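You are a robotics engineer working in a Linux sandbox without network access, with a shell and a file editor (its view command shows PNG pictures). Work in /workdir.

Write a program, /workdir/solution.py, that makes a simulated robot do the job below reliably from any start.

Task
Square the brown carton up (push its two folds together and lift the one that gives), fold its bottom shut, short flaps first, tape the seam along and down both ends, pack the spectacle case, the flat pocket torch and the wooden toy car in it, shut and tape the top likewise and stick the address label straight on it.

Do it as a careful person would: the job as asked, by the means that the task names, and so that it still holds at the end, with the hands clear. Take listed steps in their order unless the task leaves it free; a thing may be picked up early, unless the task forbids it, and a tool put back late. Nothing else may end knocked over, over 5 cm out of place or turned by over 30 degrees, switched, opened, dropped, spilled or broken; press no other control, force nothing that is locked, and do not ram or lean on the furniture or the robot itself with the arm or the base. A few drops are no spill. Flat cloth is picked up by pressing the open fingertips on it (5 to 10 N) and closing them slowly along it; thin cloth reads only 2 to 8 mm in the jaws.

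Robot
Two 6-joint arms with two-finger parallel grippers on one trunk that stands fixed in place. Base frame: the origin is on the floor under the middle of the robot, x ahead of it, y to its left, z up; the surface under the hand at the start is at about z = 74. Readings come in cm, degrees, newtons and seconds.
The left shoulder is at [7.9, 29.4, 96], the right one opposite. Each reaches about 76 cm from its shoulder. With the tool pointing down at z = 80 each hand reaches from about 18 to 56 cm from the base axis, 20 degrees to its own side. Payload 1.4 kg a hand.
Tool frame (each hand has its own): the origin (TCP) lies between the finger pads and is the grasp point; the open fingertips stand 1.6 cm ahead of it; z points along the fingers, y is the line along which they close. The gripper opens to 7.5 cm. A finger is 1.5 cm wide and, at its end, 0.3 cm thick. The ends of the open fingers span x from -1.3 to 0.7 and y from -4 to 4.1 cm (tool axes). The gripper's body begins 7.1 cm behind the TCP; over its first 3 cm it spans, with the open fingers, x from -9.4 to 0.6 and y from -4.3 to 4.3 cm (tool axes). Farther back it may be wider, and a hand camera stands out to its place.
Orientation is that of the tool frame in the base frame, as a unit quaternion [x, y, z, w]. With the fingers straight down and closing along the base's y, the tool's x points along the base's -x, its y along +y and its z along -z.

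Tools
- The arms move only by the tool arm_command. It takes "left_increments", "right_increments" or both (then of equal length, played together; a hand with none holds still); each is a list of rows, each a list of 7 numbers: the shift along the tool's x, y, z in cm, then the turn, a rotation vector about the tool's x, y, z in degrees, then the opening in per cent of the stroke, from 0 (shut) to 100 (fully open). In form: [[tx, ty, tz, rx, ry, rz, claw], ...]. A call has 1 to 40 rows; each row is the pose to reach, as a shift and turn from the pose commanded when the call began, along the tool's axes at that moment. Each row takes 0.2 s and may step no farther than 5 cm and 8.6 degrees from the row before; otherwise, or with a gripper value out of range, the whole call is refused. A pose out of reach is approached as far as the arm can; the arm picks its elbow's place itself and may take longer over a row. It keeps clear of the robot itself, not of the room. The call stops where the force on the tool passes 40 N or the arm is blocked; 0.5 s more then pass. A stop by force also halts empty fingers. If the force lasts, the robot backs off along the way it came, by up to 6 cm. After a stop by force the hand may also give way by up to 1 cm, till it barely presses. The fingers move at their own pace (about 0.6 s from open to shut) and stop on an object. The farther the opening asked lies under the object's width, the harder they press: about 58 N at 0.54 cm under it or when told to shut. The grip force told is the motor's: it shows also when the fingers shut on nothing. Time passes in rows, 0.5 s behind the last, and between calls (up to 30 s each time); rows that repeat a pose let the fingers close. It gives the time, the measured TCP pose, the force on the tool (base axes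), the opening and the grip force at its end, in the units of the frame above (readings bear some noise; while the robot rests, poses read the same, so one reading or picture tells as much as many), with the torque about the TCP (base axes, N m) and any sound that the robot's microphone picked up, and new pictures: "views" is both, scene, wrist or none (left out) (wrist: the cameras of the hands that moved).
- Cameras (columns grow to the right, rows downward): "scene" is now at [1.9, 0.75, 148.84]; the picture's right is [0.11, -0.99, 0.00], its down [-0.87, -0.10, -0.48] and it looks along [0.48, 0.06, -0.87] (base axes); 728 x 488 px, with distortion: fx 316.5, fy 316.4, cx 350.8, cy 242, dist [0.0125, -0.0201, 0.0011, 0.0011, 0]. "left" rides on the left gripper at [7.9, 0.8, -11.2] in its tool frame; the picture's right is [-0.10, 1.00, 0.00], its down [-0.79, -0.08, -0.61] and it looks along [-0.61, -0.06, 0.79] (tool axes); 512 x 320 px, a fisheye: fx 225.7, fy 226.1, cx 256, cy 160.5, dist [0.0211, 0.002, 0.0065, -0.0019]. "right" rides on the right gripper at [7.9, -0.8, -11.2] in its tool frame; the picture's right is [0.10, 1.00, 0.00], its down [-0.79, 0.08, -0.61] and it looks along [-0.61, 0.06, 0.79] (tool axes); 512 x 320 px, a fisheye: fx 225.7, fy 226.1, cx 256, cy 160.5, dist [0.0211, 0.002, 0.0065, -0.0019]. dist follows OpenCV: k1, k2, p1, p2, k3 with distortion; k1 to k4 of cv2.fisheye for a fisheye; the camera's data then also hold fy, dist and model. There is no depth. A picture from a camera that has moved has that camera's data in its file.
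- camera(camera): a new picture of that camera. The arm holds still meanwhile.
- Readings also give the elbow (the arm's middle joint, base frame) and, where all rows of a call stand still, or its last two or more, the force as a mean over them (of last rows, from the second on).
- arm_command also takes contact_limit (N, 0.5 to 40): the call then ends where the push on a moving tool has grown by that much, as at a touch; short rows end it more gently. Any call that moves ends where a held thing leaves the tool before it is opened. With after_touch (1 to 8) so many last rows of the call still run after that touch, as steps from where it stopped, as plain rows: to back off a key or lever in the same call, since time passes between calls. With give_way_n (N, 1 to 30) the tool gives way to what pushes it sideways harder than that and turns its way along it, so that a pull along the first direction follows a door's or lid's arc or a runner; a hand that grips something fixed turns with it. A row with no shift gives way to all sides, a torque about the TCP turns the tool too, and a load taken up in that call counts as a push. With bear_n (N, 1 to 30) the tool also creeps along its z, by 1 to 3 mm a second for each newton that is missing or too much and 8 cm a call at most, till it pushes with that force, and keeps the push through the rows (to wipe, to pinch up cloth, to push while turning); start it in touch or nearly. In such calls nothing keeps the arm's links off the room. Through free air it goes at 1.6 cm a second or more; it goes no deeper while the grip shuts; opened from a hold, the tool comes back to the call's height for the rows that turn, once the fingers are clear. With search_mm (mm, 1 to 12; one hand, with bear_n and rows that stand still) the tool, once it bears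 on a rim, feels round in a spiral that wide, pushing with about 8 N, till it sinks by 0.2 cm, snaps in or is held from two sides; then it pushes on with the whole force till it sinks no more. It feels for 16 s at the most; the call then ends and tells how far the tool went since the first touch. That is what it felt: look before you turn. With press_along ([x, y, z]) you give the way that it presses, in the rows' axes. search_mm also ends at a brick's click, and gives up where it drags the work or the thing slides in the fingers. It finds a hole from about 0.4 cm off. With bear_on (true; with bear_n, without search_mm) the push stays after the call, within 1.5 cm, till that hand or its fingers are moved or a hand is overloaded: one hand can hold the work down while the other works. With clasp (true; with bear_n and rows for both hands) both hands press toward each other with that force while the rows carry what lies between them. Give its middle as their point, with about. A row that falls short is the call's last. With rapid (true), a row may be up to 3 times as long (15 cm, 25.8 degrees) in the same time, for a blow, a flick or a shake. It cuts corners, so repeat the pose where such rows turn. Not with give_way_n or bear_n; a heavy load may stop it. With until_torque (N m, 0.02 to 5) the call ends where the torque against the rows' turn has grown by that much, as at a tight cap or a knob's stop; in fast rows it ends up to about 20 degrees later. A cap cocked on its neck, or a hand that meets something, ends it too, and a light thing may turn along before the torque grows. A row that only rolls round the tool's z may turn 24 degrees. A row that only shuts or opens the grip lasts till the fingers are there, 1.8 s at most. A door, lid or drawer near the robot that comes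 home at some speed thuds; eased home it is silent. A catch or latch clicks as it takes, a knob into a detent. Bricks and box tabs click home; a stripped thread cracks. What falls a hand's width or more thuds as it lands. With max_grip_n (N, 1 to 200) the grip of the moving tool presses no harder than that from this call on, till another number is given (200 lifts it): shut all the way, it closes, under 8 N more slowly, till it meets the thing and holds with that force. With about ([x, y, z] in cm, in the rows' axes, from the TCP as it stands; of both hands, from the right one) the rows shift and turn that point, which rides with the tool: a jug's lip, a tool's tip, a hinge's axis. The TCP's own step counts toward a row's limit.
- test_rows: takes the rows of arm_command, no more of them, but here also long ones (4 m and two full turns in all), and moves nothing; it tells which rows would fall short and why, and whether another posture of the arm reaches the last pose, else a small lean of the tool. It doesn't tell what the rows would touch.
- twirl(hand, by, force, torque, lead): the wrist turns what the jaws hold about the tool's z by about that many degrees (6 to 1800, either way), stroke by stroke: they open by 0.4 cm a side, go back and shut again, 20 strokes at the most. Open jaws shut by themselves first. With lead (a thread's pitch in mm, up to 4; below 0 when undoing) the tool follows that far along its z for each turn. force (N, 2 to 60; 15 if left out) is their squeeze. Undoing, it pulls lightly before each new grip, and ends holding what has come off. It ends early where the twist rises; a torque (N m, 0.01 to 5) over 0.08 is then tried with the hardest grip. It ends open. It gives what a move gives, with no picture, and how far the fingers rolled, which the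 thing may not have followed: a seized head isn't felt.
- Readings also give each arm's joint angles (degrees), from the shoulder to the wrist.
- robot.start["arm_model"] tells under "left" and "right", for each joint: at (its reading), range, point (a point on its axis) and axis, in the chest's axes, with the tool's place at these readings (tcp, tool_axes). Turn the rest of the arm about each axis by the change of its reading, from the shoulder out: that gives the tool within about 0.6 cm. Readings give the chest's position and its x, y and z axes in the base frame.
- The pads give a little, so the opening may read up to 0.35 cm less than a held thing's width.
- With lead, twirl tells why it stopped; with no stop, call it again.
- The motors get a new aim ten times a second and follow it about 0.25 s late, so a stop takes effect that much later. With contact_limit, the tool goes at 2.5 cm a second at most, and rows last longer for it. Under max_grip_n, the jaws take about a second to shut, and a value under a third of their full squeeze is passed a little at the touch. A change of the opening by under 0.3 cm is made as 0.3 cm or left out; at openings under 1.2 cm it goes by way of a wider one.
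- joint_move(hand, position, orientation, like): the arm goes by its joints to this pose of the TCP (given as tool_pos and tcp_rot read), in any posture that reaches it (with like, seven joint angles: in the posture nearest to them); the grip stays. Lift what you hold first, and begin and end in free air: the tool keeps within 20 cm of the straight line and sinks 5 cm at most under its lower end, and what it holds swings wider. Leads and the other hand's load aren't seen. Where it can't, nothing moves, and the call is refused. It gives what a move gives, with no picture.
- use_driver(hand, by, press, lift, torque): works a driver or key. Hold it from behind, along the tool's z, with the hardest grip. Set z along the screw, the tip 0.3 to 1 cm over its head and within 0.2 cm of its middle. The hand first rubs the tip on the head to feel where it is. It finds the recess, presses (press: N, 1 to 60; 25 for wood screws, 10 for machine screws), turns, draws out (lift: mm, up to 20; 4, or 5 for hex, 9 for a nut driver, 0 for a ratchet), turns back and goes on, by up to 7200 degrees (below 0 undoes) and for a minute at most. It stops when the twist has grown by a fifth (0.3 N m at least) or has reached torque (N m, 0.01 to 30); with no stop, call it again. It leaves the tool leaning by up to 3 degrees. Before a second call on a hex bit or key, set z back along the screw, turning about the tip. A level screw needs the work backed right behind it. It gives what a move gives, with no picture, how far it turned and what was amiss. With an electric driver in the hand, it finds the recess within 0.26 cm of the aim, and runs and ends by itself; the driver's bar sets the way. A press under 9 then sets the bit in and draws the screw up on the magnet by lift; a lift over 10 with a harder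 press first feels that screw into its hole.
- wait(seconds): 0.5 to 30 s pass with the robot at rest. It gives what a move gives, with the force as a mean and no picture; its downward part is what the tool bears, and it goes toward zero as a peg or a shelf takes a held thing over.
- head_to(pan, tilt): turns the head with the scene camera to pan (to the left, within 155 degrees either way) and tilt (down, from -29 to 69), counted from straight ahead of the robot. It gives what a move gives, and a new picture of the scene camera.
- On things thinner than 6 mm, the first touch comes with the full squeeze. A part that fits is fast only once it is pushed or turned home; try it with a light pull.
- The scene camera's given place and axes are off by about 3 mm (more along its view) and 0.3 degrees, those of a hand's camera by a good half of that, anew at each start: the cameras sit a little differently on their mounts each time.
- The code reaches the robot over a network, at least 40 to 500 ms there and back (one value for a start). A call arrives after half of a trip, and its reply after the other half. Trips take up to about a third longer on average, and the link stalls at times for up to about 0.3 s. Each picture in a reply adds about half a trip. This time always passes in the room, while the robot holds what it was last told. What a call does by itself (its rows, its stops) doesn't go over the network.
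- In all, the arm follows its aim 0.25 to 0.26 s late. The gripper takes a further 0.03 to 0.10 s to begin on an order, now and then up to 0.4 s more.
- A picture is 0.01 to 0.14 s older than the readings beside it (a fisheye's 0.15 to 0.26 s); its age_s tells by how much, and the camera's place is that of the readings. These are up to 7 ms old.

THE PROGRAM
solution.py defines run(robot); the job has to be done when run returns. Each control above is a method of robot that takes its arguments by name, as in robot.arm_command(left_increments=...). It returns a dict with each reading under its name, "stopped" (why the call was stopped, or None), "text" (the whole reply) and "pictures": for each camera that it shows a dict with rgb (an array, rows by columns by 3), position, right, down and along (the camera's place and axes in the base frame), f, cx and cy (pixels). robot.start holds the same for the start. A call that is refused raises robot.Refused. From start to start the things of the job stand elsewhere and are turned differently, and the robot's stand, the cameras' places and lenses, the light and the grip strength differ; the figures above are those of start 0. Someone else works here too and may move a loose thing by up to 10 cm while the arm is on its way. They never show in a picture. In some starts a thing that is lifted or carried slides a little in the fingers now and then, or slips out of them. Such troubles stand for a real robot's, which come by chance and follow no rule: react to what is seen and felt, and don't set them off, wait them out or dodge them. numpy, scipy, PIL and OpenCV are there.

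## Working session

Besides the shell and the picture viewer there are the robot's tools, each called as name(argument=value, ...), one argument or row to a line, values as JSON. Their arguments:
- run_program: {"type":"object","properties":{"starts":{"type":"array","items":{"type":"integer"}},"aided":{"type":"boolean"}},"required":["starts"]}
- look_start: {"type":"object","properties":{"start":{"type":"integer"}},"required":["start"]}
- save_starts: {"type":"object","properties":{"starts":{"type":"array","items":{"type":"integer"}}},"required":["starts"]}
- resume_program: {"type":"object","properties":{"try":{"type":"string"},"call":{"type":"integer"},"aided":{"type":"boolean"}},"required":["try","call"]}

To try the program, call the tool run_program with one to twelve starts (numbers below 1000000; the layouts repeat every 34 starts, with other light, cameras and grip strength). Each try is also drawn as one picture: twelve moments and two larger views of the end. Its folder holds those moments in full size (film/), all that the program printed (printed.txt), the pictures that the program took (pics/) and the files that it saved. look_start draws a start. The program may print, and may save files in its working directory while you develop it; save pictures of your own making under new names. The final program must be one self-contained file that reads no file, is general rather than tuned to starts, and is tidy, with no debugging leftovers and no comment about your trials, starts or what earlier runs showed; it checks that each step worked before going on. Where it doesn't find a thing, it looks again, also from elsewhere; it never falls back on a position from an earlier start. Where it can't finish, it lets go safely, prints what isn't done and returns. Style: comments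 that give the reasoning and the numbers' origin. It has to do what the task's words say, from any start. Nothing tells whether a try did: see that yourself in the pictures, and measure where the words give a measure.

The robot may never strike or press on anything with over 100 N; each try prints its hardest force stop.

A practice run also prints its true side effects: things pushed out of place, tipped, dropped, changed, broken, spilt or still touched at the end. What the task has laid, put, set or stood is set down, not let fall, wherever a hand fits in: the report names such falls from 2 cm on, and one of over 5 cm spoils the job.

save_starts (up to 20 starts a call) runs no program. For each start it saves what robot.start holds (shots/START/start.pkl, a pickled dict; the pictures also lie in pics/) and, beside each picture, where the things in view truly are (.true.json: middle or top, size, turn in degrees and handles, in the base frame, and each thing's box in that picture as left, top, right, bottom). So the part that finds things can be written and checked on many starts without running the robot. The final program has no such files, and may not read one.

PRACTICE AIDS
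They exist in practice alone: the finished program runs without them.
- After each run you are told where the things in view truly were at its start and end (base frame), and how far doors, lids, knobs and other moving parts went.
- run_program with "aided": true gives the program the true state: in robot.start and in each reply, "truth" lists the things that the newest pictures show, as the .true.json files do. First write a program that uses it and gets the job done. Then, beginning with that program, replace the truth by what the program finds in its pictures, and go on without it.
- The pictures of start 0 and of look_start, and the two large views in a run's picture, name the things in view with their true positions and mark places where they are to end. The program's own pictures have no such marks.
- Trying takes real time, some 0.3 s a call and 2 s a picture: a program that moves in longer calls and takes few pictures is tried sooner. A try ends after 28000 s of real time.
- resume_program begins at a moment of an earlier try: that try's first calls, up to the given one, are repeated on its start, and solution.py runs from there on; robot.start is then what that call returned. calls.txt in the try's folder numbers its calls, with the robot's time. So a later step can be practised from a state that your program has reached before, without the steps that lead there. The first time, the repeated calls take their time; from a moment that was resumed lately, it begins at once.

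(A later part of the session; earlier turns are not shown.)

```bash
cd /workdir && ls && wc -l src/*.py && cat build && cat src/dbg.py
```

```text
__pycache__
build
last
pics
py
runs
shots
show
solution.py
src
start0
tools
view
   352 src/arms.py
    38 src/base0.py
   138 src/dbg.py
   135 src/dev.py
    22 src/e1.py
    39 src/e10.py
    50 src/e11.py
    48 src/e12.py
    58 src/e13.py
    36 src/e14.py
    45 src/e15.py
    53 src/e16.py
    57 src/e17.py
    50 src/e18.py
    47 src/e19.py
    12 src/e2.py
    54 src/e20.py
    38 src/e21.py
    47 src/e22.py
    64 src/e23.py
    59 src/e24.py
    49 src/e25.py
    40 src/e26.py
    29 src/e3.py
     4 src/e30.py
     8 src/e31.py
     5 src/e32.py
     5 src/e33.py
     6 src/e34.py
    25 src/e35.py
    20 src/e4.py
     3 src/e40.py
     9 src/e41.py
    34 src/e42.py
     3 src/e43.py
     8 src/e44.py
     4 src/e45.py
     3 src/e46.py
    12 src/e47.py
     5 src/e48.py
    26 src/e5.py
    29 src/e6.py
    17 src/e7.py
    21 src/e8.py
    30 src/e9.py
   236 src/geo.py
     9 src/head.py
   183 src/model.py
   266 src/see.py
   206 src/steps1.py
   259 src/steps2.py
   622 src/steps3.py
   500 src/steps4.py
   235 src/steps5.py
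   168 src/steps6.py
    86 src/steps7.py
    34 src/x.py
  4641 total
#!/bin/bash
# ./build e9 [RUN CALL] -> dev solution (with the commanded state of that moment)
cd /workdir; (cat src/geo.py src/model.py src/arms.py src/see.py $(ls src/steps*.py 2>/dev/null) src/dbg.py src/$1.py; [ -n "$2" ] && python3 tools/resume.py $2 "$3") > solution.py; python3 -m py_compile solution.py

import pickle, json, time, os, sys, itertools, traceback
np.set_printoptions(precision=1, suppress=True, linewidth=170)
VERBOSE=False; DRY=False; TRUTH={}; LOG=[]; KEEP={}; RESUME=None; JOB=[]
def snapshot(s): return pickle.dumps(({k:v for k,v in vars(s).items() if k not in('robot','now')},KEEP)) if False else pickle.dumps((plain({k:v for k,v in vars(s).items() if k not in('robot','now','random')}),plain(KEEP)))
def plain(v):
    if isinstance(v,Block): return ('#B',v.T,v.half*2)
    if isinstance(v,Carton): return ('#C',v.T,v.shear,v.upper,v.lower)
    if isinstance(v,dict): return {k:plain(x) for k,x in v.items()}
    if isinstance(v,list): return [plain(x) for x in v]
    return v
def unplain(v):
    if isinstance(v,tuple) and v and isinstance(v[0],str) and v[0] in('#B','#C'): return (Block if v[0]=='#B' else Carton)(*v[1:])
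    if isinstance(v,dict): return {k:unplain(x) for k,x in v.items()}
    if isinstance(v,list): return [unplain(x) for x in v]
    return v
_note=Arms.note
def note(s,r):
    if r.get('truth') and (r.get('pictures') or {}).get('scene') is not None:
        for k in [k for k,v in TRUTH.items() if 'now' in v]: del TRUTH[k]
    for t in r.get('truth') or []: TRUTH[t['name'].replace('brown carton ','')]=t
    LOG.append({k:v for k,v in r.items() if k!='pictures'})
    if 'heard:' in r.get('text',''):
        heard=r['text'].split('heard:')[1].split('\n')[0].strip()
        if heard.replace('rip','').strip(', ') not in('','nothing'): print('   heard',len(LOG)-1,heard[:60])
    return _note(s,r)
Arms.note=note
def mark(tag):
    s=JOB[0]; LOG[-1]['job']=snapshot(s); LOG[-1]['known']=dict(TRUTH); LOG[-1]['tag']=tag
    print(f"== {tag} #{len(LOG)-1} t{s.now['t']:.0f} cpu{time.process_time():.0f}")
_play=Arms.play
def play(s,paths,**k):
    for h,p in paths.items():
        m=min(solve(h,T)[1] for T in p)
        if m<-1: print('  !! margin',len(LOG),h,round(m,1),solve(h,min(p,key=lambda T:solve(h,T)[1]))[0].round(),[f.name for f in traceback.extract_stack() if f.name not in('play','glide','move','jaws','follow','travel','settle')][-1])
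    try: _play(s,paths,**k)
    finally:
        r=s.now; LOG[-1]['job']=snapshot(s)
        notes=[l for l in r['text'].split('\n') if l and not any(l.startswith(w) for w in('t:','left_','right_','chest','head pan','left joints allow','right joints allow','stops so far','heard'))]
        for h,p in paths.items():
            M=s.at(h); LOG[-1][h+'_cmd']=p[-1]
            if VERBOSE or r['stopped'] or notes: print(f"#{len(LOG)-1} t{r['t']:.0f} {h[0]}",M[:3,3].round(1),'e',(M[:3,3]-p[-1][:3,3]).round(1),round(gap(M,p[-1])[1]),'F',s.force(h).round(),'w',s.width(h),(r['stopped'] or '')[:90],' | '.join(notes)[:140])
Arms.play=play
_init=Job.__init__
def init(s,robot):
    _init(s,robot); JOB[:]=[s]
    if RESUME:
        import base64,zlib
        R=pickle.loads(zlib.decompress(base64.b64decode(RESUME))); TRUTH.update(R['truth'])
        j,k=pickle.loads(R['job']); vars(s).update(unplain(j)); KEEP.update(unplain(k))
    LOG[-1].update(job=snapshot(s),known=dict(TRUTH))
Job.__init__=init
WHY={}
def why(s,hand,way,opening=None,skip=(),work=None,mates=None,**k):
    out=[]; held=len(s.load[hand])
    for i,(T,w) in enumerate(zip(way,np.broadcast_to(opening,len(way)))):
        q,m=solve(hand,T); j=np.minimum(q-Q_LO,Q_HI-q); out.append((m/5,i,'q%d=%d'%(j.argmin(),q[j.argmin()]) if j.min()<=m+1e-6 else 'reach'))
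        b=s.shape(hand,q,w); rest=np.delete(b[held:],FINGER_ENDS,0); ids=np.delete(np.arange(len(b)-held),FINGER_ENDS)
        for n,ks in s.blocks.items():
            if n not in skip: out.append((room(b,ks),i,n))
        out.append((own_room(hand,b),i,'own')); out.append((2.5*((rest[:,2]-rest[:,3]).min()-TABLE),i,'table'))
        for n,blk in enumerate(work[i] if work else()):
            d=blk.distance(rest[:,:3])-rest[:,3]; out.append((2.5*d.min(),i,'work%d/ball%d'%(n,ids[d.argmin()])))
        if mates: out.append((between(b,mates[i]),i,'mate'))
    return '%s %s@%d=%.1f'%(hand[0],*min(out)[:0:-1],min(out)[0])
_choose=Arms.choose
def choose(s,hand,make,choices,cost=None,enough=3.0,**k):
    p=_choose(s,hand,make,choices,cost,enough,**k)
    if p.way: WHY[id(p.way)]=(p.way,why(s,hand,p.way,**k))
    return p
Arms.choose=choose
_feasible=feasible
def feasible(plan,what,least=-3.0):
    ways=plan.way.values() if isinstance(plan.way,dict) else [plan.way]
    if isinstance(plan.way,np.ndarray): return (print('  plan',round(float(plan.score),1),what,'()',plan.choice[0],plan.way[:2,3]) if VERBOSE or DRY or plan.score<0 or KEEP.get('plans') else 0) or _feasible(plan,what,least)
    if VERBOSE or DRY or plan.score<0 or KEEP.get('plans'): print('  plan',round(float(plan.score),1),what,tuple(plan.choice.values()) if isinstance(plan.choice,dict) else plan.choice,*[WHY.get(id(w),'--')[1] for w in ways])
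    return _feasible(plan,what,least)
def state(tag=''):
    t=TRUTH; c=t.get('brown carton',{})
    g=lambda k:round(t[k]['now']) if k in t else '-'
    if c: print('   TRUTH',tag,c.get('centre'),c.get('yaw'),c.get('tilt'),'walls',*[g(k+' wall') for k in('left','back','right')],'bot',*[g(k+' bottom flap') for k in('left','right','front','back')],'top',*[g(k+' top flap') for k in('left','right','front','back')])
def see(job,tag=''):
    if not DRY: job.look(); state(tag)
_see=Job.see_carton
def see_carton(s,guess,*a,**k):
    K=_see(s,guess,*a,**k); c=TRUTH.get('brown carton')
    if K is None: print('   carton not seen')
    elif c:
        e=min([K.side(i)[0]+.17*K.side(i)[2]-c['centre'] for i in(1,3)],key=np.linalg.norm); w=[TRUTH[n]['now'] for n in('left wall','right wall') if n in TRUTH]
        print('   seen',K.middle,round(bearing(K.seam)),round(K.shear),'moved',(K.middle-guess.middle)[:2],'err',e,round(wrap(bearing(K.seam)-c['yaw'],180)),'true shear',w[:1],'tilt',c['tilt'])
    return K
Job.see_carton=see_carton
def traced(f,n):
    def g(job,*a,**k):
        r=f(job,*a,**k)
        if KEEP.get('plans'): see(job)
        mark('moved '+a[0] if n.startswith('move_') else n+' '+a[0] if n=='pack_good' else n); return r
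    return g
for _n in 'slide_to bend_short_flap iron_short_flap spread_near_flap hold_short_flaps finish_long_flap draw_tape move_good move_gun slide_carton square_up stand_up set_square shut_end tape_seam lay_over turn_over pack_good take_label lay_label stick_label press_long_flaps spread_long_flaps take_stock return_gun survey'.split():
    if _n in globals(): globals()[_n]=traced(globals()[_n],_n)
STEPS=[(w,globals()[f.__name__]) for w,f in STEPS]
TRACE=False
def true_roller(job,seam):
    if DRY or TRACE<2: return ''
    job.look(); g=TRUTH.get('blue tape gun'); G=job.at('right')@inv(TAPING_GRIP); d=vec(*g['centre'])-apply(G,[-14.15,5,0]); return vec(d@seam.way,d@cross(seam.way,Z),d[2])
def true_label(job):
    l,c=TRUTH.get('address label'),TRUTH.get('brown carton')
    return l and c and 'true yaw %.0f'%wrap(l['yaw']-c['yaw'],90)+' tilt %d z'%l['tilt']+str(l.get('foot_top_z'))
def dry_patch():
    def roller(s,job):
        p=(job.aim['right']@inv(s.grip))[:3,3]-s.top; a,z=p@s.way,p[2]
        f=sys._getframe(1).f_locals.get('stages',[(0,3)])[-1]; a,z=f[0],f[1]
        return (END,-1,0) if a>END-.5 and z>0 else (a+2*(a<-10),1.2,0) if z>1.1 else (END*np.sign(a),z,0)
    Arms.press=lambda s,h,T,f:s.move(h,T); Seam.centre=lambda *a:0; Squeeze.slack=lambda s:-1.2; Seam.roller=roller; _d=draw_tape; Sight0=type('S',(),dict(mask=lambda s,*a:np.zeros((2,2),bool),draw=lambda s,*a:np.ones((2,2)))); _l=Job.look; Job.look=lambda s,*a,**k:(_l(s,*a,**k),Sight0())[1]
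    Job.review=lambda s,sight:True; globals().update(see_which=lambda job,*g:job.put_carton(g[1]) or job.park(*HANDS),flap_left_up=lambda job:0,seam_gapes=lambda job:False,see_label=lambda job,place:place); globals().update(shows_inside=lambda job,name:True,tape_shows=lambda job:True,draw_tape=lambda job:_d(job) or True)
def where(e):
    print('FAILED' if DRY else '   at #%d'%(len(LOG)-1),repr(e)[:100 if DRY else 0],[f'{f.name}:{f.lineno}' for f in traceback.extract_tb(e.__traceback__)[1:] if f.name not in('g','repeated','feasible','play','glide','move')])
    if DRY: raise SystemExit
def finish():
    pickle.dump(LOG,open('log.pkl','wb')); print(' '*2600)
def run(robot):
    job=Job(robot)
    try: main(job)
    except SystemExit: pass
    except Exception as e:
        print('FAILED',repr(e),[f'{f.name}:{f.lineno}' for f in traceback.extract_tb(e.__traceback__)[2:] if f.name not in('g','repeated','feasible','play','glide','move')]); KEEP['failed']=repr(e)
    if not DRY: job.call('head_to',pan=150,tilt=-20); finish()
def probe(job,tag=''):
    see(job,tag)
    for h in HANDS: print('      ',h[0],'tip',job.tip(h),'lag',job.tip(h)-apply(job.aim[h],TIP),'F',job.force(h).round())

_follow=Squeeze.follow
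def follow(s,stages,**k):
    if not KEEP.get('probe') or DRY or len(stages)<3 or stages[0][0]>stages[-1][0]: return _follow(s,stages,**k)
    for st in stages:
        _follow(s,[st],**k); j=s.job; j.look(); c=TRUTH['brown carton']; w=[TRUTH[n]['now'] for n in('left wall','right wall') if n in TRUTH]
        print('     cmd',st[0],round(st[1]),'true',w[:1],'tilt',c['tilt'],'z',c['centre'][2],'slack %.1f'%s.slack(),*[(j.tip(h)[2]-s.unloaded(h)[2]).round(1) for h in HANDS],*[j.force(h)[1:].round() for h in HANDS])
Squeeze.follow=follow
```

```bash
cd /workdir && cat src/model.py && cat src/steps7.py && cat src/steps6.py
```

```text
# ---------------------------------------------------------------- shapes
TABLE = 74.0
TIP = vec(-0.3, 0, 1.6)  # middle of the finger ends in the tool frame


class Block:
    """A box in the room: the pose of its middle and its half sizes."""

    def __init__(self, T, size):
        self.T, self.half = T, np.asarray(size, float) / 2

    def distance(self, pts):
        d = np.abs((pts - self.T[:3, 3]) @ self.T[:3, :3]) - self.half
        return np.linalg.norm(np.maximum(d, 0), axis=-1) + np.minimum(d.max(-1), 0)

    def balls(self, radius=1.5):
        """Balls that roughly fill the block."""
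        radius = min(radius, *self.half)
        rows = [np.linspace(radius - h, h - radius, int(np.ceil(h / 2))) if h > 2 else [0] for h in self.half]
        middles = apply(self.T, list(itertools.product(*rows)))
        return np.column_stack([middles, np.full(len(middles), radius)])


def filled(blocks):
    return np.vstack([block.balls() for block in blocks])


# The stand with the plate that carries the arms, and the mast of the head. They are measured in the scene picture;
# the robot keeps another 1.8 cm round the stand.
TRUNK = [Block(pose([4.3, 0, 71.3]), (24, 86, 40)), Block(pose([-3, 0, 120]), (8, 8, 62))]

# Balls round a shoulder and the upper arm that stands on it.
SHOULDER = {hand: np.array([[*(BASE[hand] + up * Z), 6.0] for up in (0, 7)]) for hand in HANDS}

# Balls (x, y, z, radius) that cover a finger, with y counted from its pad, and the rest of a hand.
FINGER = np.array([[0.3, 0.15, 1.35, 0.25], [-1, 0.15, 1.35, 0.25], [0.1, 0.5, -1.5, 0.5], [-3.1, 0.5, -1.5, 0.5],
                   [-1.5, 0.5, -1.5, 0.5], *([x, 0.7, -3.1, 0.7] for x in (-0.1, -1.9, -3.7, -5.5)),
                   *([x, 1.0, -4.8, 1.0] for x in (-0.3, -2.3, -4.4, -6.4)), [-8.4, 1.0, -5.2, 1.0]])
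FINGER_ENDS = [i + first for first in (0, len(FINGER)) for i in range(3)]
PALM = np.array([[x, y, -8.3, 1.4] for x in (-0.6, -4.4, -8.2) for y in (-3.1, 0, 3.1)]
                + [[-4.4, 0, -12.5, 3.6], [-4.4, 0, -16.6, 4.0], [3, 0, -11.8, 1.0], [8.2, 0, -11.8, 2.4]])


def balls(hand, q, opening=0.0):
    """Balls that cover the hand and the arm, in the base frame."""
    T, joints = chain(hand, q)
    finger = FINGER + vec(0, opening / 2, 0, 0)
    local = np.vstack([finger, finger * vec(1, -1, 1, 1), PALM])
    shoulder, elbow, wrist = joints[:3]
    motor = joints[3] + 7 * rot(Z, q[0]) @ rot(Y, sum(q[1:4])) @ Z
    arm = [[*motor, 3.3], [*wrist, 4.5], [*elbow, 5.5]] + [[*(elbow + (wrist - elbow) * t), 4.5] for t in (0.25, 0.5, 0.75)]
    arm += [[*(shoulder + (elbow - shoulder) * t), 4.0] for t in (0.5, 0.75)]
    return np.vstack([np.column_stack([apply(T, local[:, :3]), local[:, 3]]), arm])


def room(b, blocks):
    """Least distance between balls and blocks."""
    return min([(k.distance(b[:, :3]) - b[:, 3]).min() for k in blocks], default=99.0)


def apart(a, b):
    """Least distance between two sets of balls."""
    return (np.linalg.norm(a[:, None, :3] - b[None, :, :3], axis=-1) - a[:, None, 3] - b[None, :, 3]).min()


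def between(a, b):
    """Room between two arms, less what the robot itself keeps: 1.5 cm, and 4.8 round an elbow and a square forearm.

    The last 49 balls are the arm's own; any before them cover what it holds, of which the robot knows nothing.
    """
    kept = np.full((len(a), len(b)), 1.5)
    kept[-6:-2] = kept[:, -6:-2] = 3.3
    kept[-6:-2, -49:] = kept[-49:, -6:-2] = 4.8
    return (np.linalg.norm(a[:, None, :3] - b[None, :, :3], axis=-1) - a[:, None, 3] - b[None, :, 3] - kept).min()


def own_room(hand, b):
    """Distance of the hand and forearm from the trunk and the other shoulder, and of the hand from the arm's own shoulder
    and upper arm. The forearm's square edges stand out of its balls."""
    own = np.vstack([b[-2:], [[*BASE[hand], 6.0]]])
    return min(room(b[:-2], TRUNK), room(b[-5:-2], TRUNK) - 1.8, apart(b[:-6], own), apart(b[:-2], SHOULDER[other(hand)]))


# The carton's inner sizes, the length of its flaps and the card's thickness. The creases of the
# short flaps lie one card lower than those of the long ones, which are to lie on top.
LENGTH, WIDTH, HEIGHT, FLAP, CARD = 22.0, 16.0, 10.1, 8.0, 0.35


class Carton:
    """The carton: x runs along the seam and z toward the end that is worked on.

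    Its sides are counted round z from +x on, so that 0 and 2 are the short ones. The flaps' angles
    are 0 when open and 90 when shut; None stands for an end that is taped or of no interest.
    """

    def __init__(self, T, shear=90, upper=(0, 0, 0, 0), lower=(0, 0, 0, 0)):
        self.T, self.shear, self.upper, self.lower = T, shear, upper, lower
        self.middle, self.seam, self.axis = T[:3, 3], T[:3, 0], T[:3, 2]
        self.across = rot(self.axis, shear) @ self.seam
        # It shears easily till a short flap has been down between the walls.
        self.soft = upper is not None and lower is not None and upper[0] < 48

    def but(self, **changes):
        return Carton(**{**dict(T=self.T, shear=self.shear, upper=self.upper, lower=self.lower), **changes})

    def side(self, k):
        """Middle of a wall's inner face, the way along it, the way out of it, and its length."""
        sign = 1 if k < 2 else -1
        if k % 2:
            p, along, length = self.across * WIDTH / 2, -self.seam, LENGTH
        else:
            p, along, length = self.seam * LENGTH / 2, self.across, WIDTH
        return self.middle + sign * p, sign * along, sign * cross(along, self.axis), length

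    def flap(self, k, angle, end=1):
        """Middle of a flap's crease, the way from there to its edge, and the way out of its outer face."""
        p, _, out, _ = self.side(k)
        up = end * self.axis
        crease = p + up * (HEIGHT / 2 - (0 if k % 2 else 0.4))
        return crease, up * cos(angle) - out * sin(angle), out * cos(angle) + up * sin(angle)

    def hinge(self, k, angle=None):
        """The frame of an upper flap: x runs along its crease, z from there toward its edge."""
        crease, edge, face = self.flap(k, self.upper[k] if angle is None else angle)
        return pose(crease + CARD / 2 * face, frame(edge, x=self.side(k)[1]))

    def folded(self, k, angle):
        return self.but(upper=(*self.upper[:k], angle, *self.upper[k + 1:]))

    def on_flap(self, k, angle, reach, along=0.0, above=0.0):
        """A point on or above the outer face of an upper flap."""
        crease, edge, face = self.flap(k, angle)
        return crease + reach * edge + along * self.side(k)[1] + (CARD + above) * face

    def blocks(self, held=None):
        """The walls and the open flaps, without an upper flap that is held."""
        found = []
        for k in range(4):
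            p, along, out, length = self.side(k)
            found.append(Block(pose(p + out * CARD / 2, frame(out, x=along)), (length, HEIGHT, CARD)))
            for end, angles in ((1, self.upper), (-1, self.lower)):
                if angles is not None and (end, k) != (1, held):
                    crease, edge, face = self.flap(k, angles[k], end)
                    middle = crease + edge * FLAP / 2 + face * CARD / 2
                    found.append(Block(pose(middle, frame(face, x=along)), (length, FLAP, CARD)))
        return found

    def panels(self):
        """The corners of each wall, open flap and shut end."""
        found = []
        for k in range(4):
            p, along, out, length = self.side(k)
            ends = np.outer((-1, 1), along * length / 2)
            found.append(np.vstack([p + out * CARD + ends + e * self.axis * HEIGHT / 2 for e in (1, -1)]))
            for end, angles in ((1, self.upper), (-1, self.lower)):
                if angles is not None:
                    crease, edge, face = self.flap(k, angles[k], end)
                    found.append(np.vstack([crease + face * CARD + ends * 0.97 + r * edge for r in (0, FLAP)]))
        walls = np.vstack(found[::len(found) // 4])
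        for end, angles in ((1, self.upper), (-1, self.lower)):
            if angles is None:
                found.append(walls[end * (walls - self.middle) @ self.axis > 0] + end * CARD * self.axis)
        return found

    def moved(self, shift=0 * Z, yaw=0.0):
        return self.but(T=shifted(turned(self.T, Z, yaw, self.middle), shift))

    def resting(self, above=0.0):
        """The same carton with its lowest point on the table, or so far above it."""
        return self.moved((TABLE + above - np.vstack(self.panels())[:, 2].min()) * Z)

    def hull(self):
        """Solid blocks round the body and round the flaps of each end, for moves through free air."""
        found = [Block(self.T, (LENGTH + 2 * CARD + WIDTH * abs(cos(self.shear)), WIDTH + 2 * CARD, HEIGHT))]
        for end, angles in ((1, self.upper), (-1, self.lower)):
            if angles is not None:
                height = FLAP * max(0.05, max(cos(a) for a in angles))
                wider = 2 * FLAP * max(0, sin(-min(angles)))
                size = (2 * found[0].half[0] + wider, 2 * found[0].half[1] + wider, height)
                found.append(Block(self.T @ pose([0, 0, end * (HEIGHT + height) / 2]), size))
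        return found


# ---------------------------------------------------------------- the job
def survey(job):
    job.search(*KINDS)
    job.bench = choose_bench(job)


def form_carton(job):
    if "carton" in job.places:
        square_up(job)
    job.park("right")
    stand_up(job)
    set_square(job)


def drop_flap(job, hand):
    """Opens a pinch on a flap, which springs back halfway. A finger may be under it, so the jaws open only a little."""
    carton = job.carton
    if carton and carton.upper:
        k = min(range(4), key=lambda k: math.dist(job.tip(hand), carton.on_flap(k, carton.upper[k], FLAP / 2)))
        job.carton = carton.folded(k, carton.upper[k] / 2)
    job.jaws(hand, 2.0)


def free_hands(job):
    """Lets go of the carton, takes the hands away and lays down what they hold. A label stays in the fingers."""
    for hand in HANDS:
        with contextlib.suppress(Stopped):
            if hand in job.held:
                job.move(hand, shifted(job.at(hand), 3 * Z), step=1.2)
            elif job.pinching(hand):
                drop_flap(job, hand)
    for hand in sorted(HANDS, key=lambda h: h in job.held):
        if room(job.body(hand), job.others()) < 0:
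            job.back_off(hand)
        if hand in job.held and job.width(hand) > 1.2:
            set_down(job, hand)
        elif hand in job.held:
            let_go(job, hand)
        job.park(hand)


def take_stock(job):
    """Looks again for all that can have moved."""
    job.reserve()
    if "carton" in job.places:
        has_opened(job)
    elif job.carton.lower is None and job.carton.upper is not None and not job.packed and max(job.carton.upper) < 20:
        upright = at_bench(job, job.carton, 90)
        upright = upright.moved((job.carton.middle - upright.middle) * (1, 1, 0), bearing(job.carton.seam) - bearing(upright.seam))
        see_which(job, upright, upright.but(T=turned(upright.T, upright.seam, 90, upright.middle)).resting())
    else:
        see_again(job, 20 * job.carton.soft)
    job.search(*[name for name in LOOSE if name not in job.packed])


STEPS = [("find the things", survey), ("square the carton up", form_carton),
         ("fold the bottom shut", shut_end), ("tape the bottom", tape_seam),
         ("turn the carton over", turn_over), ("pack the goods", pack),
         ("fold the top shut", shut_end), ("tape the top", tape_seam),
         ("stick the label on", stick_label)]


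def attempt(job, step, tries=4):
    """A step goes on from the state that it finds. So after any trouble it is begun again, with free hands and a new look."""
    for again in range(tries):
        try:
            if again and job.bench is not None:
                free_hands(job)
                take_stock(job)
            step(job)
            return True
        except Exception as trouble:
            print("Trouble:", trouble)
            if TRACE: where(trouble)
    return False


def do_job(job):
    undone = [what for what, _ in itertools.dropwhile(lambda entry: attempt(job, entry[1]), STEPS)]
    attempt(job, free_hands)
    if job.gun_home is not None and not attempt(job, return_gun):
        undone.append("lay the tape gun back")
    attempt(job, free_hands)
    print("Not done: " + "; ".join(undone) if undone else "The carton is packed, taped and labelled.")


# ---------------------------------------------------------------- the label
LABEL_HELD = vec(-4.3, 0, 0)  # the finger ends 1 cm short of the feeder's lip
LABEL_ASIDE = 3.3  # from the seam, so that the label lies on one flap as on the leaflet


def label_grip(flip, slant, pitch=0):
    """The jaws over and under the end of the label that juts out."""
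    return tip_at(LABEL_HELD, rot(Y, pitch) @ frame(heading(slant), y=flip * Z))


def label_place(carton):
    return carton.T @ pose([0, LABEL_ASIDE, HEIGHT / 2 + CARD])


def laying(place, flip, slant, pitch):
    """The hand comes down till the label, drooping head first, has slid out flat. The lower finger stays clear of the top."""
    return [shifted(place @ label_grip(flip, slant, pitch), up * Z) for up in (10, 4, 1.0)]


def label_plan(job, carton):
    """At the feeder the forearm is low, so it has to keep well clear of the carton."""
    label, place = job.places["label"], label_place(carton)

    def way(flip, slant, taking, pitch):
        T = label @ label_grip(flip, slant, taking)
        return [shifted(T, -4 * label[:3, 0]), shifted(T, 0.6 * Z), shifted(T, 7 * Z + label[:3, 0]), *laying(place, flip, slant, pitch)]

    around = job.blocks["label"][:1] + [Block(carton.T, vec(LENGTH, WIDTH, HEIGHT) + 4)]
    return job.choose("left", way, [(1, -1), (0, -15, 15, -30, 30), (0, 10, 20, 30), (20, 26, 32)], opening=[OPEN] * 2 + [0] * 4,
                      cost=lambda flip, slant, taking, pitch: 0.03 * (abs(slant) + taking + pitch - 20), enough=2.0,
                      skip=["label", "carton"], work=[around] * 3 + [carton.blocks()] * 3)


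def labelling_place(job):
    """The nearest place for the carton that leaves the left hand room at the feeder."""
    best = (label_plan(job, job.carton).score + 0.5, job.carton.T)
    moves = itertools.product((-8, -6, -4, 0, 4), (-17, -14, -10, -6, 0, 6), (0, -13, -25))
    for x, y, yaw in sorted(moves, key=lambda move: np.linalg.norm(move * vec(1, 1, 0.5)))[1:]:
        carton = job.carton.moved(vec(x, y, 0), yaw)
        free = min(room(filled(carton.hull()), job.others("carton")), job.inside_edge(corners(carton.hull()[0])) + 4)
        if best[0] < 0 and free > 1.5:
            score = label_plan(job, carton).score
            if score > best[0] and slide_plan(job, carton).score > -1.5:
                best = (score, carton.T)
    return best[1]


def see_label(job, place):
    """Where the label lies on the carton, from its white part between the head and the end that may still be held up."""
    sight = job.look()
    white = ~grown(~grown(sight.mask("grey") & (sight.light > 0.1), 2), 2)
    score = np.where(white, 1.0, np.where(sight.mask("card", "tape"), -1.0, 0.0))
    flat = sight.draw([prism(place @ pose(5 * X), oblong(14, 18), 0, 0)]) > 0

    def solids(x, y, yaw):
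        return [prism(place @ pose([x, y, 0], rot(Z, yaw)) @ pose(-0.9 * X), oblong(LABEL[0] - 1.8, LABEL[1]), 0, 0)]

    (x, y, yaw), share, against = sight.fit(score * flat, solids, [(0, y, 0) for y in (-2, 0, 2)], (1.5, 1.5, 8))
    if TRACE or KEEP.get("label"): print("   label %.1f %.1f %.1f" % (x, y, yaw), round(share, 2), round(against, 2), true_label(job))
    return place @ pose([x, y, 0], rot(Z, yaw)) if share > 0.25 and against < 0.1 else None


def feel_feeder(job, T, forward):
    """The label juts out by only 2.4 cm, and eye and hand together may be as far off. So the lower finger feels for the
    feeder's front, under the lip. Gives the pose with the finger ends 0.4 cm short of that lip, which is 0.8 cm deep."""
    T = job.ahead("left", T)
    gone = 1.8 + OPEN / 2 * abs(T[:3, 1] @ forward) - 0.75 * abs(T[:3, 0] @ forward)
    job.move("left", shifted(T, (gone - 2.3) * forward), step=1)
    tip, force = job.tip("left"), job.force("left")
    farther = (job.feel(["left"], forward, 6, farthest=4.6)["left"] - tip) @ forward - 2.3
    met = (force - job.force("left")) @ forward >= 6
    if TRACE: print("   feeder %.1f" % farther, met)
    return shifted(T, (farther + 0.6 if met else 0.6) * forward)


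@again_if_missed
def take_label(job):
    """Peels the label off its feeder."""
    job.search("label")
    slide_to(job, labelling_place(job), 1.5, 10)
    job.park("right")
    label, plan = job.places["label"], feasible(label_plan(job, job.carton), "reach the label")
    job.opening["left"] = OPEN
    job.travel("left", plan.way[0])
    if job.find("label", job.look()) and differ(job.places["label"], label, 1.2, 6):
        raise Missed("the label has moved")
    job.settle({"left": plan.way[0]}, turn=True)
    grip = feel_feeder(job, plan.way[1], label[:3, 0])
    for back in np.arange(0, 2.5, 0.6):
        job.move("left", shifted(grip, -back * label[:3, 0]), step=0.7, hold=1)
        job.jaws("left", 0)
        if job.width("left") < 0.15:
            job.label_grip = plan.choice[0], plan.choice[1], plan.choice[3]
            return job.move("left", shifted(job.aim["left"], (plan.way[2] - plan.way[1])[:3, 3]), step=0.8)
        # They have the lip between them. Opened wide, they would pull the sticky label down.
        job.jaws("left", job.width("left") + 0.8)
    job.move("left", shifted(grip, -6 * label[:3, 0]), step=0.7)
    raise Failed("cannot get hold of the label")


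def lay_label(job):
    """Holds the label flat on the carton, where it slides freely till it is pressed, and puts it straight by sight."""
    if not job.label_grip or job.find("label", job.look()):
        take_label(job)
    flip, slant, pitch = job.label_grip
    job.load["left"] = Block(inv(label_grip(flip, slant)) @ pose([1, 0, -1.5]), (9, LABEL[1], 3)).balls()
    job.travel("left", laying(label_place(job.carton), flip, slant, pitch)[0], 0.75)
    job.load["left"] = job.load["left"][:0]
    place = aim = label_place(see_again(job))
    for _ in range(3):
        over, near, low = laying(aim, flip, slant, pitch)
        job.move("left", job.ahead("left", near), step=1.5, turn=4)
        job.move("left", job.ahead("left", low), step=0.7)
        seen = see_label(job, place)
        if seen is None:
            job.move("left", over)
            raise Failed("the label does not show on the carton")
        if not differ(seen, place, 1.2, 2.5):
            break
        job.move("left", job.ahead("left", near), step=1)
        aim = place @ inv(seen) @ aim
    else:
        job.move("left", job.ahead("left", laying(aim, flip, slant, pitch)[2]), step=0.7, turn=3)


def stick_label(job):
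    """The right hand presses the label's head on before the left one lets go, and then all of it, from head to tail.
    It dabs, since rubbing drags the carton along, and the left hand steadies the carton by the near flap."""
    if not job.label_laid:
        lay_label(job)
    carton, place = job.carton, label_place(job.carton)
    bounds = [apply(place, [x, y, 0]) for x, y in ((3.5, 0), (5, 2.5), (5, -2.5), (-5, -2.5), (-5, 2.5))]
    dabs = [apply(place, [x, y, 0]) for i, x in enumerate(np.linspace(5.2, -5.2, 17)) for y in [(0,), (2.5, -2.5)][i % 2]]
    corner = apply(carton.T, [-7.5, -4.5, HEIGHT / 2 + CARD])
    pin = feasible(job.choose("left", lambda pitch, swing: come_down(pointing(corner, pitch, bearing(carton.seam) + swing)),
                              [(25, 35, 45), (-15, 0, 15, 30)], cost=lambda pitch, swing: 0.03 * abs(pitch - 35) + 0.02 * abs(swing),
                              opening=0, skip=["carton"], work=[carton.blocks()] * 2, enough=2.0), "hold the carton").way

    def way(*slope):
        return [pointing(p, *slope) for p in [bounds[0] + 5 * Z, *bounds]]

    mates = [job.body("left")] * 2 + job.shapes("left", pin[1:], 0) * (len(bounds) - 1)
    plan = feasible(job.choose("right", way, [(80, 70, 60, 50), range(-60, 101, 20), (0, 90, -90, 180)], opening=0, skip=["carton"],
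                               cost=lambda pitch, azimuth, roll: 0.02 * (80 - pitch), enough=2.5, mates=mates,
                               work=[carton.blocks()] * len(mates)), "press the label on")
    job.opening["right"] = 0
    job.travel("right", plan.way[0])
    job.move("right", job.ahead("right", shifted(plan.way[1], 1.5 * Z)), step=1)
    job.feel(["right"], -Z, 4, 0.25)
    if job.label_grip:
        job.label_grip, job.label_laid = None, True
        job.jaws("left", 1.2)
        job.move("left", *[shifted(job.aim["left"], -back * place[:3, 0] + up * Z) for back, up in ((4, 0.4), (7, 5))], step=1)
    job.opening["left"] = 0
    job.travel("left", pin[0])
    job.press("left", pin[1], -18 * Z)
    pressed = shifted(job.aim["right"], -bounds[0])
    job.move("right", shifted(job.aim["right"], 1.2 * Z))
    job.move("right", *[shifted(pressed, p + up * Z) for p in dabs for up in (1.2, 1.2, 0.4, -0.3, -0.3, 1.2)])
    job.move("right", shifted(job.aim["right"], 5 * Z))
    job.move("left", pin[0], step=1.2)
    job.park(*HANDS)
    place = label_place(see_again(job))
    seen = see_label(job, place)
    if seen is None or differ(seen, place, 3, 5):
        raise Failed("the label is not straight on the carton")
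```

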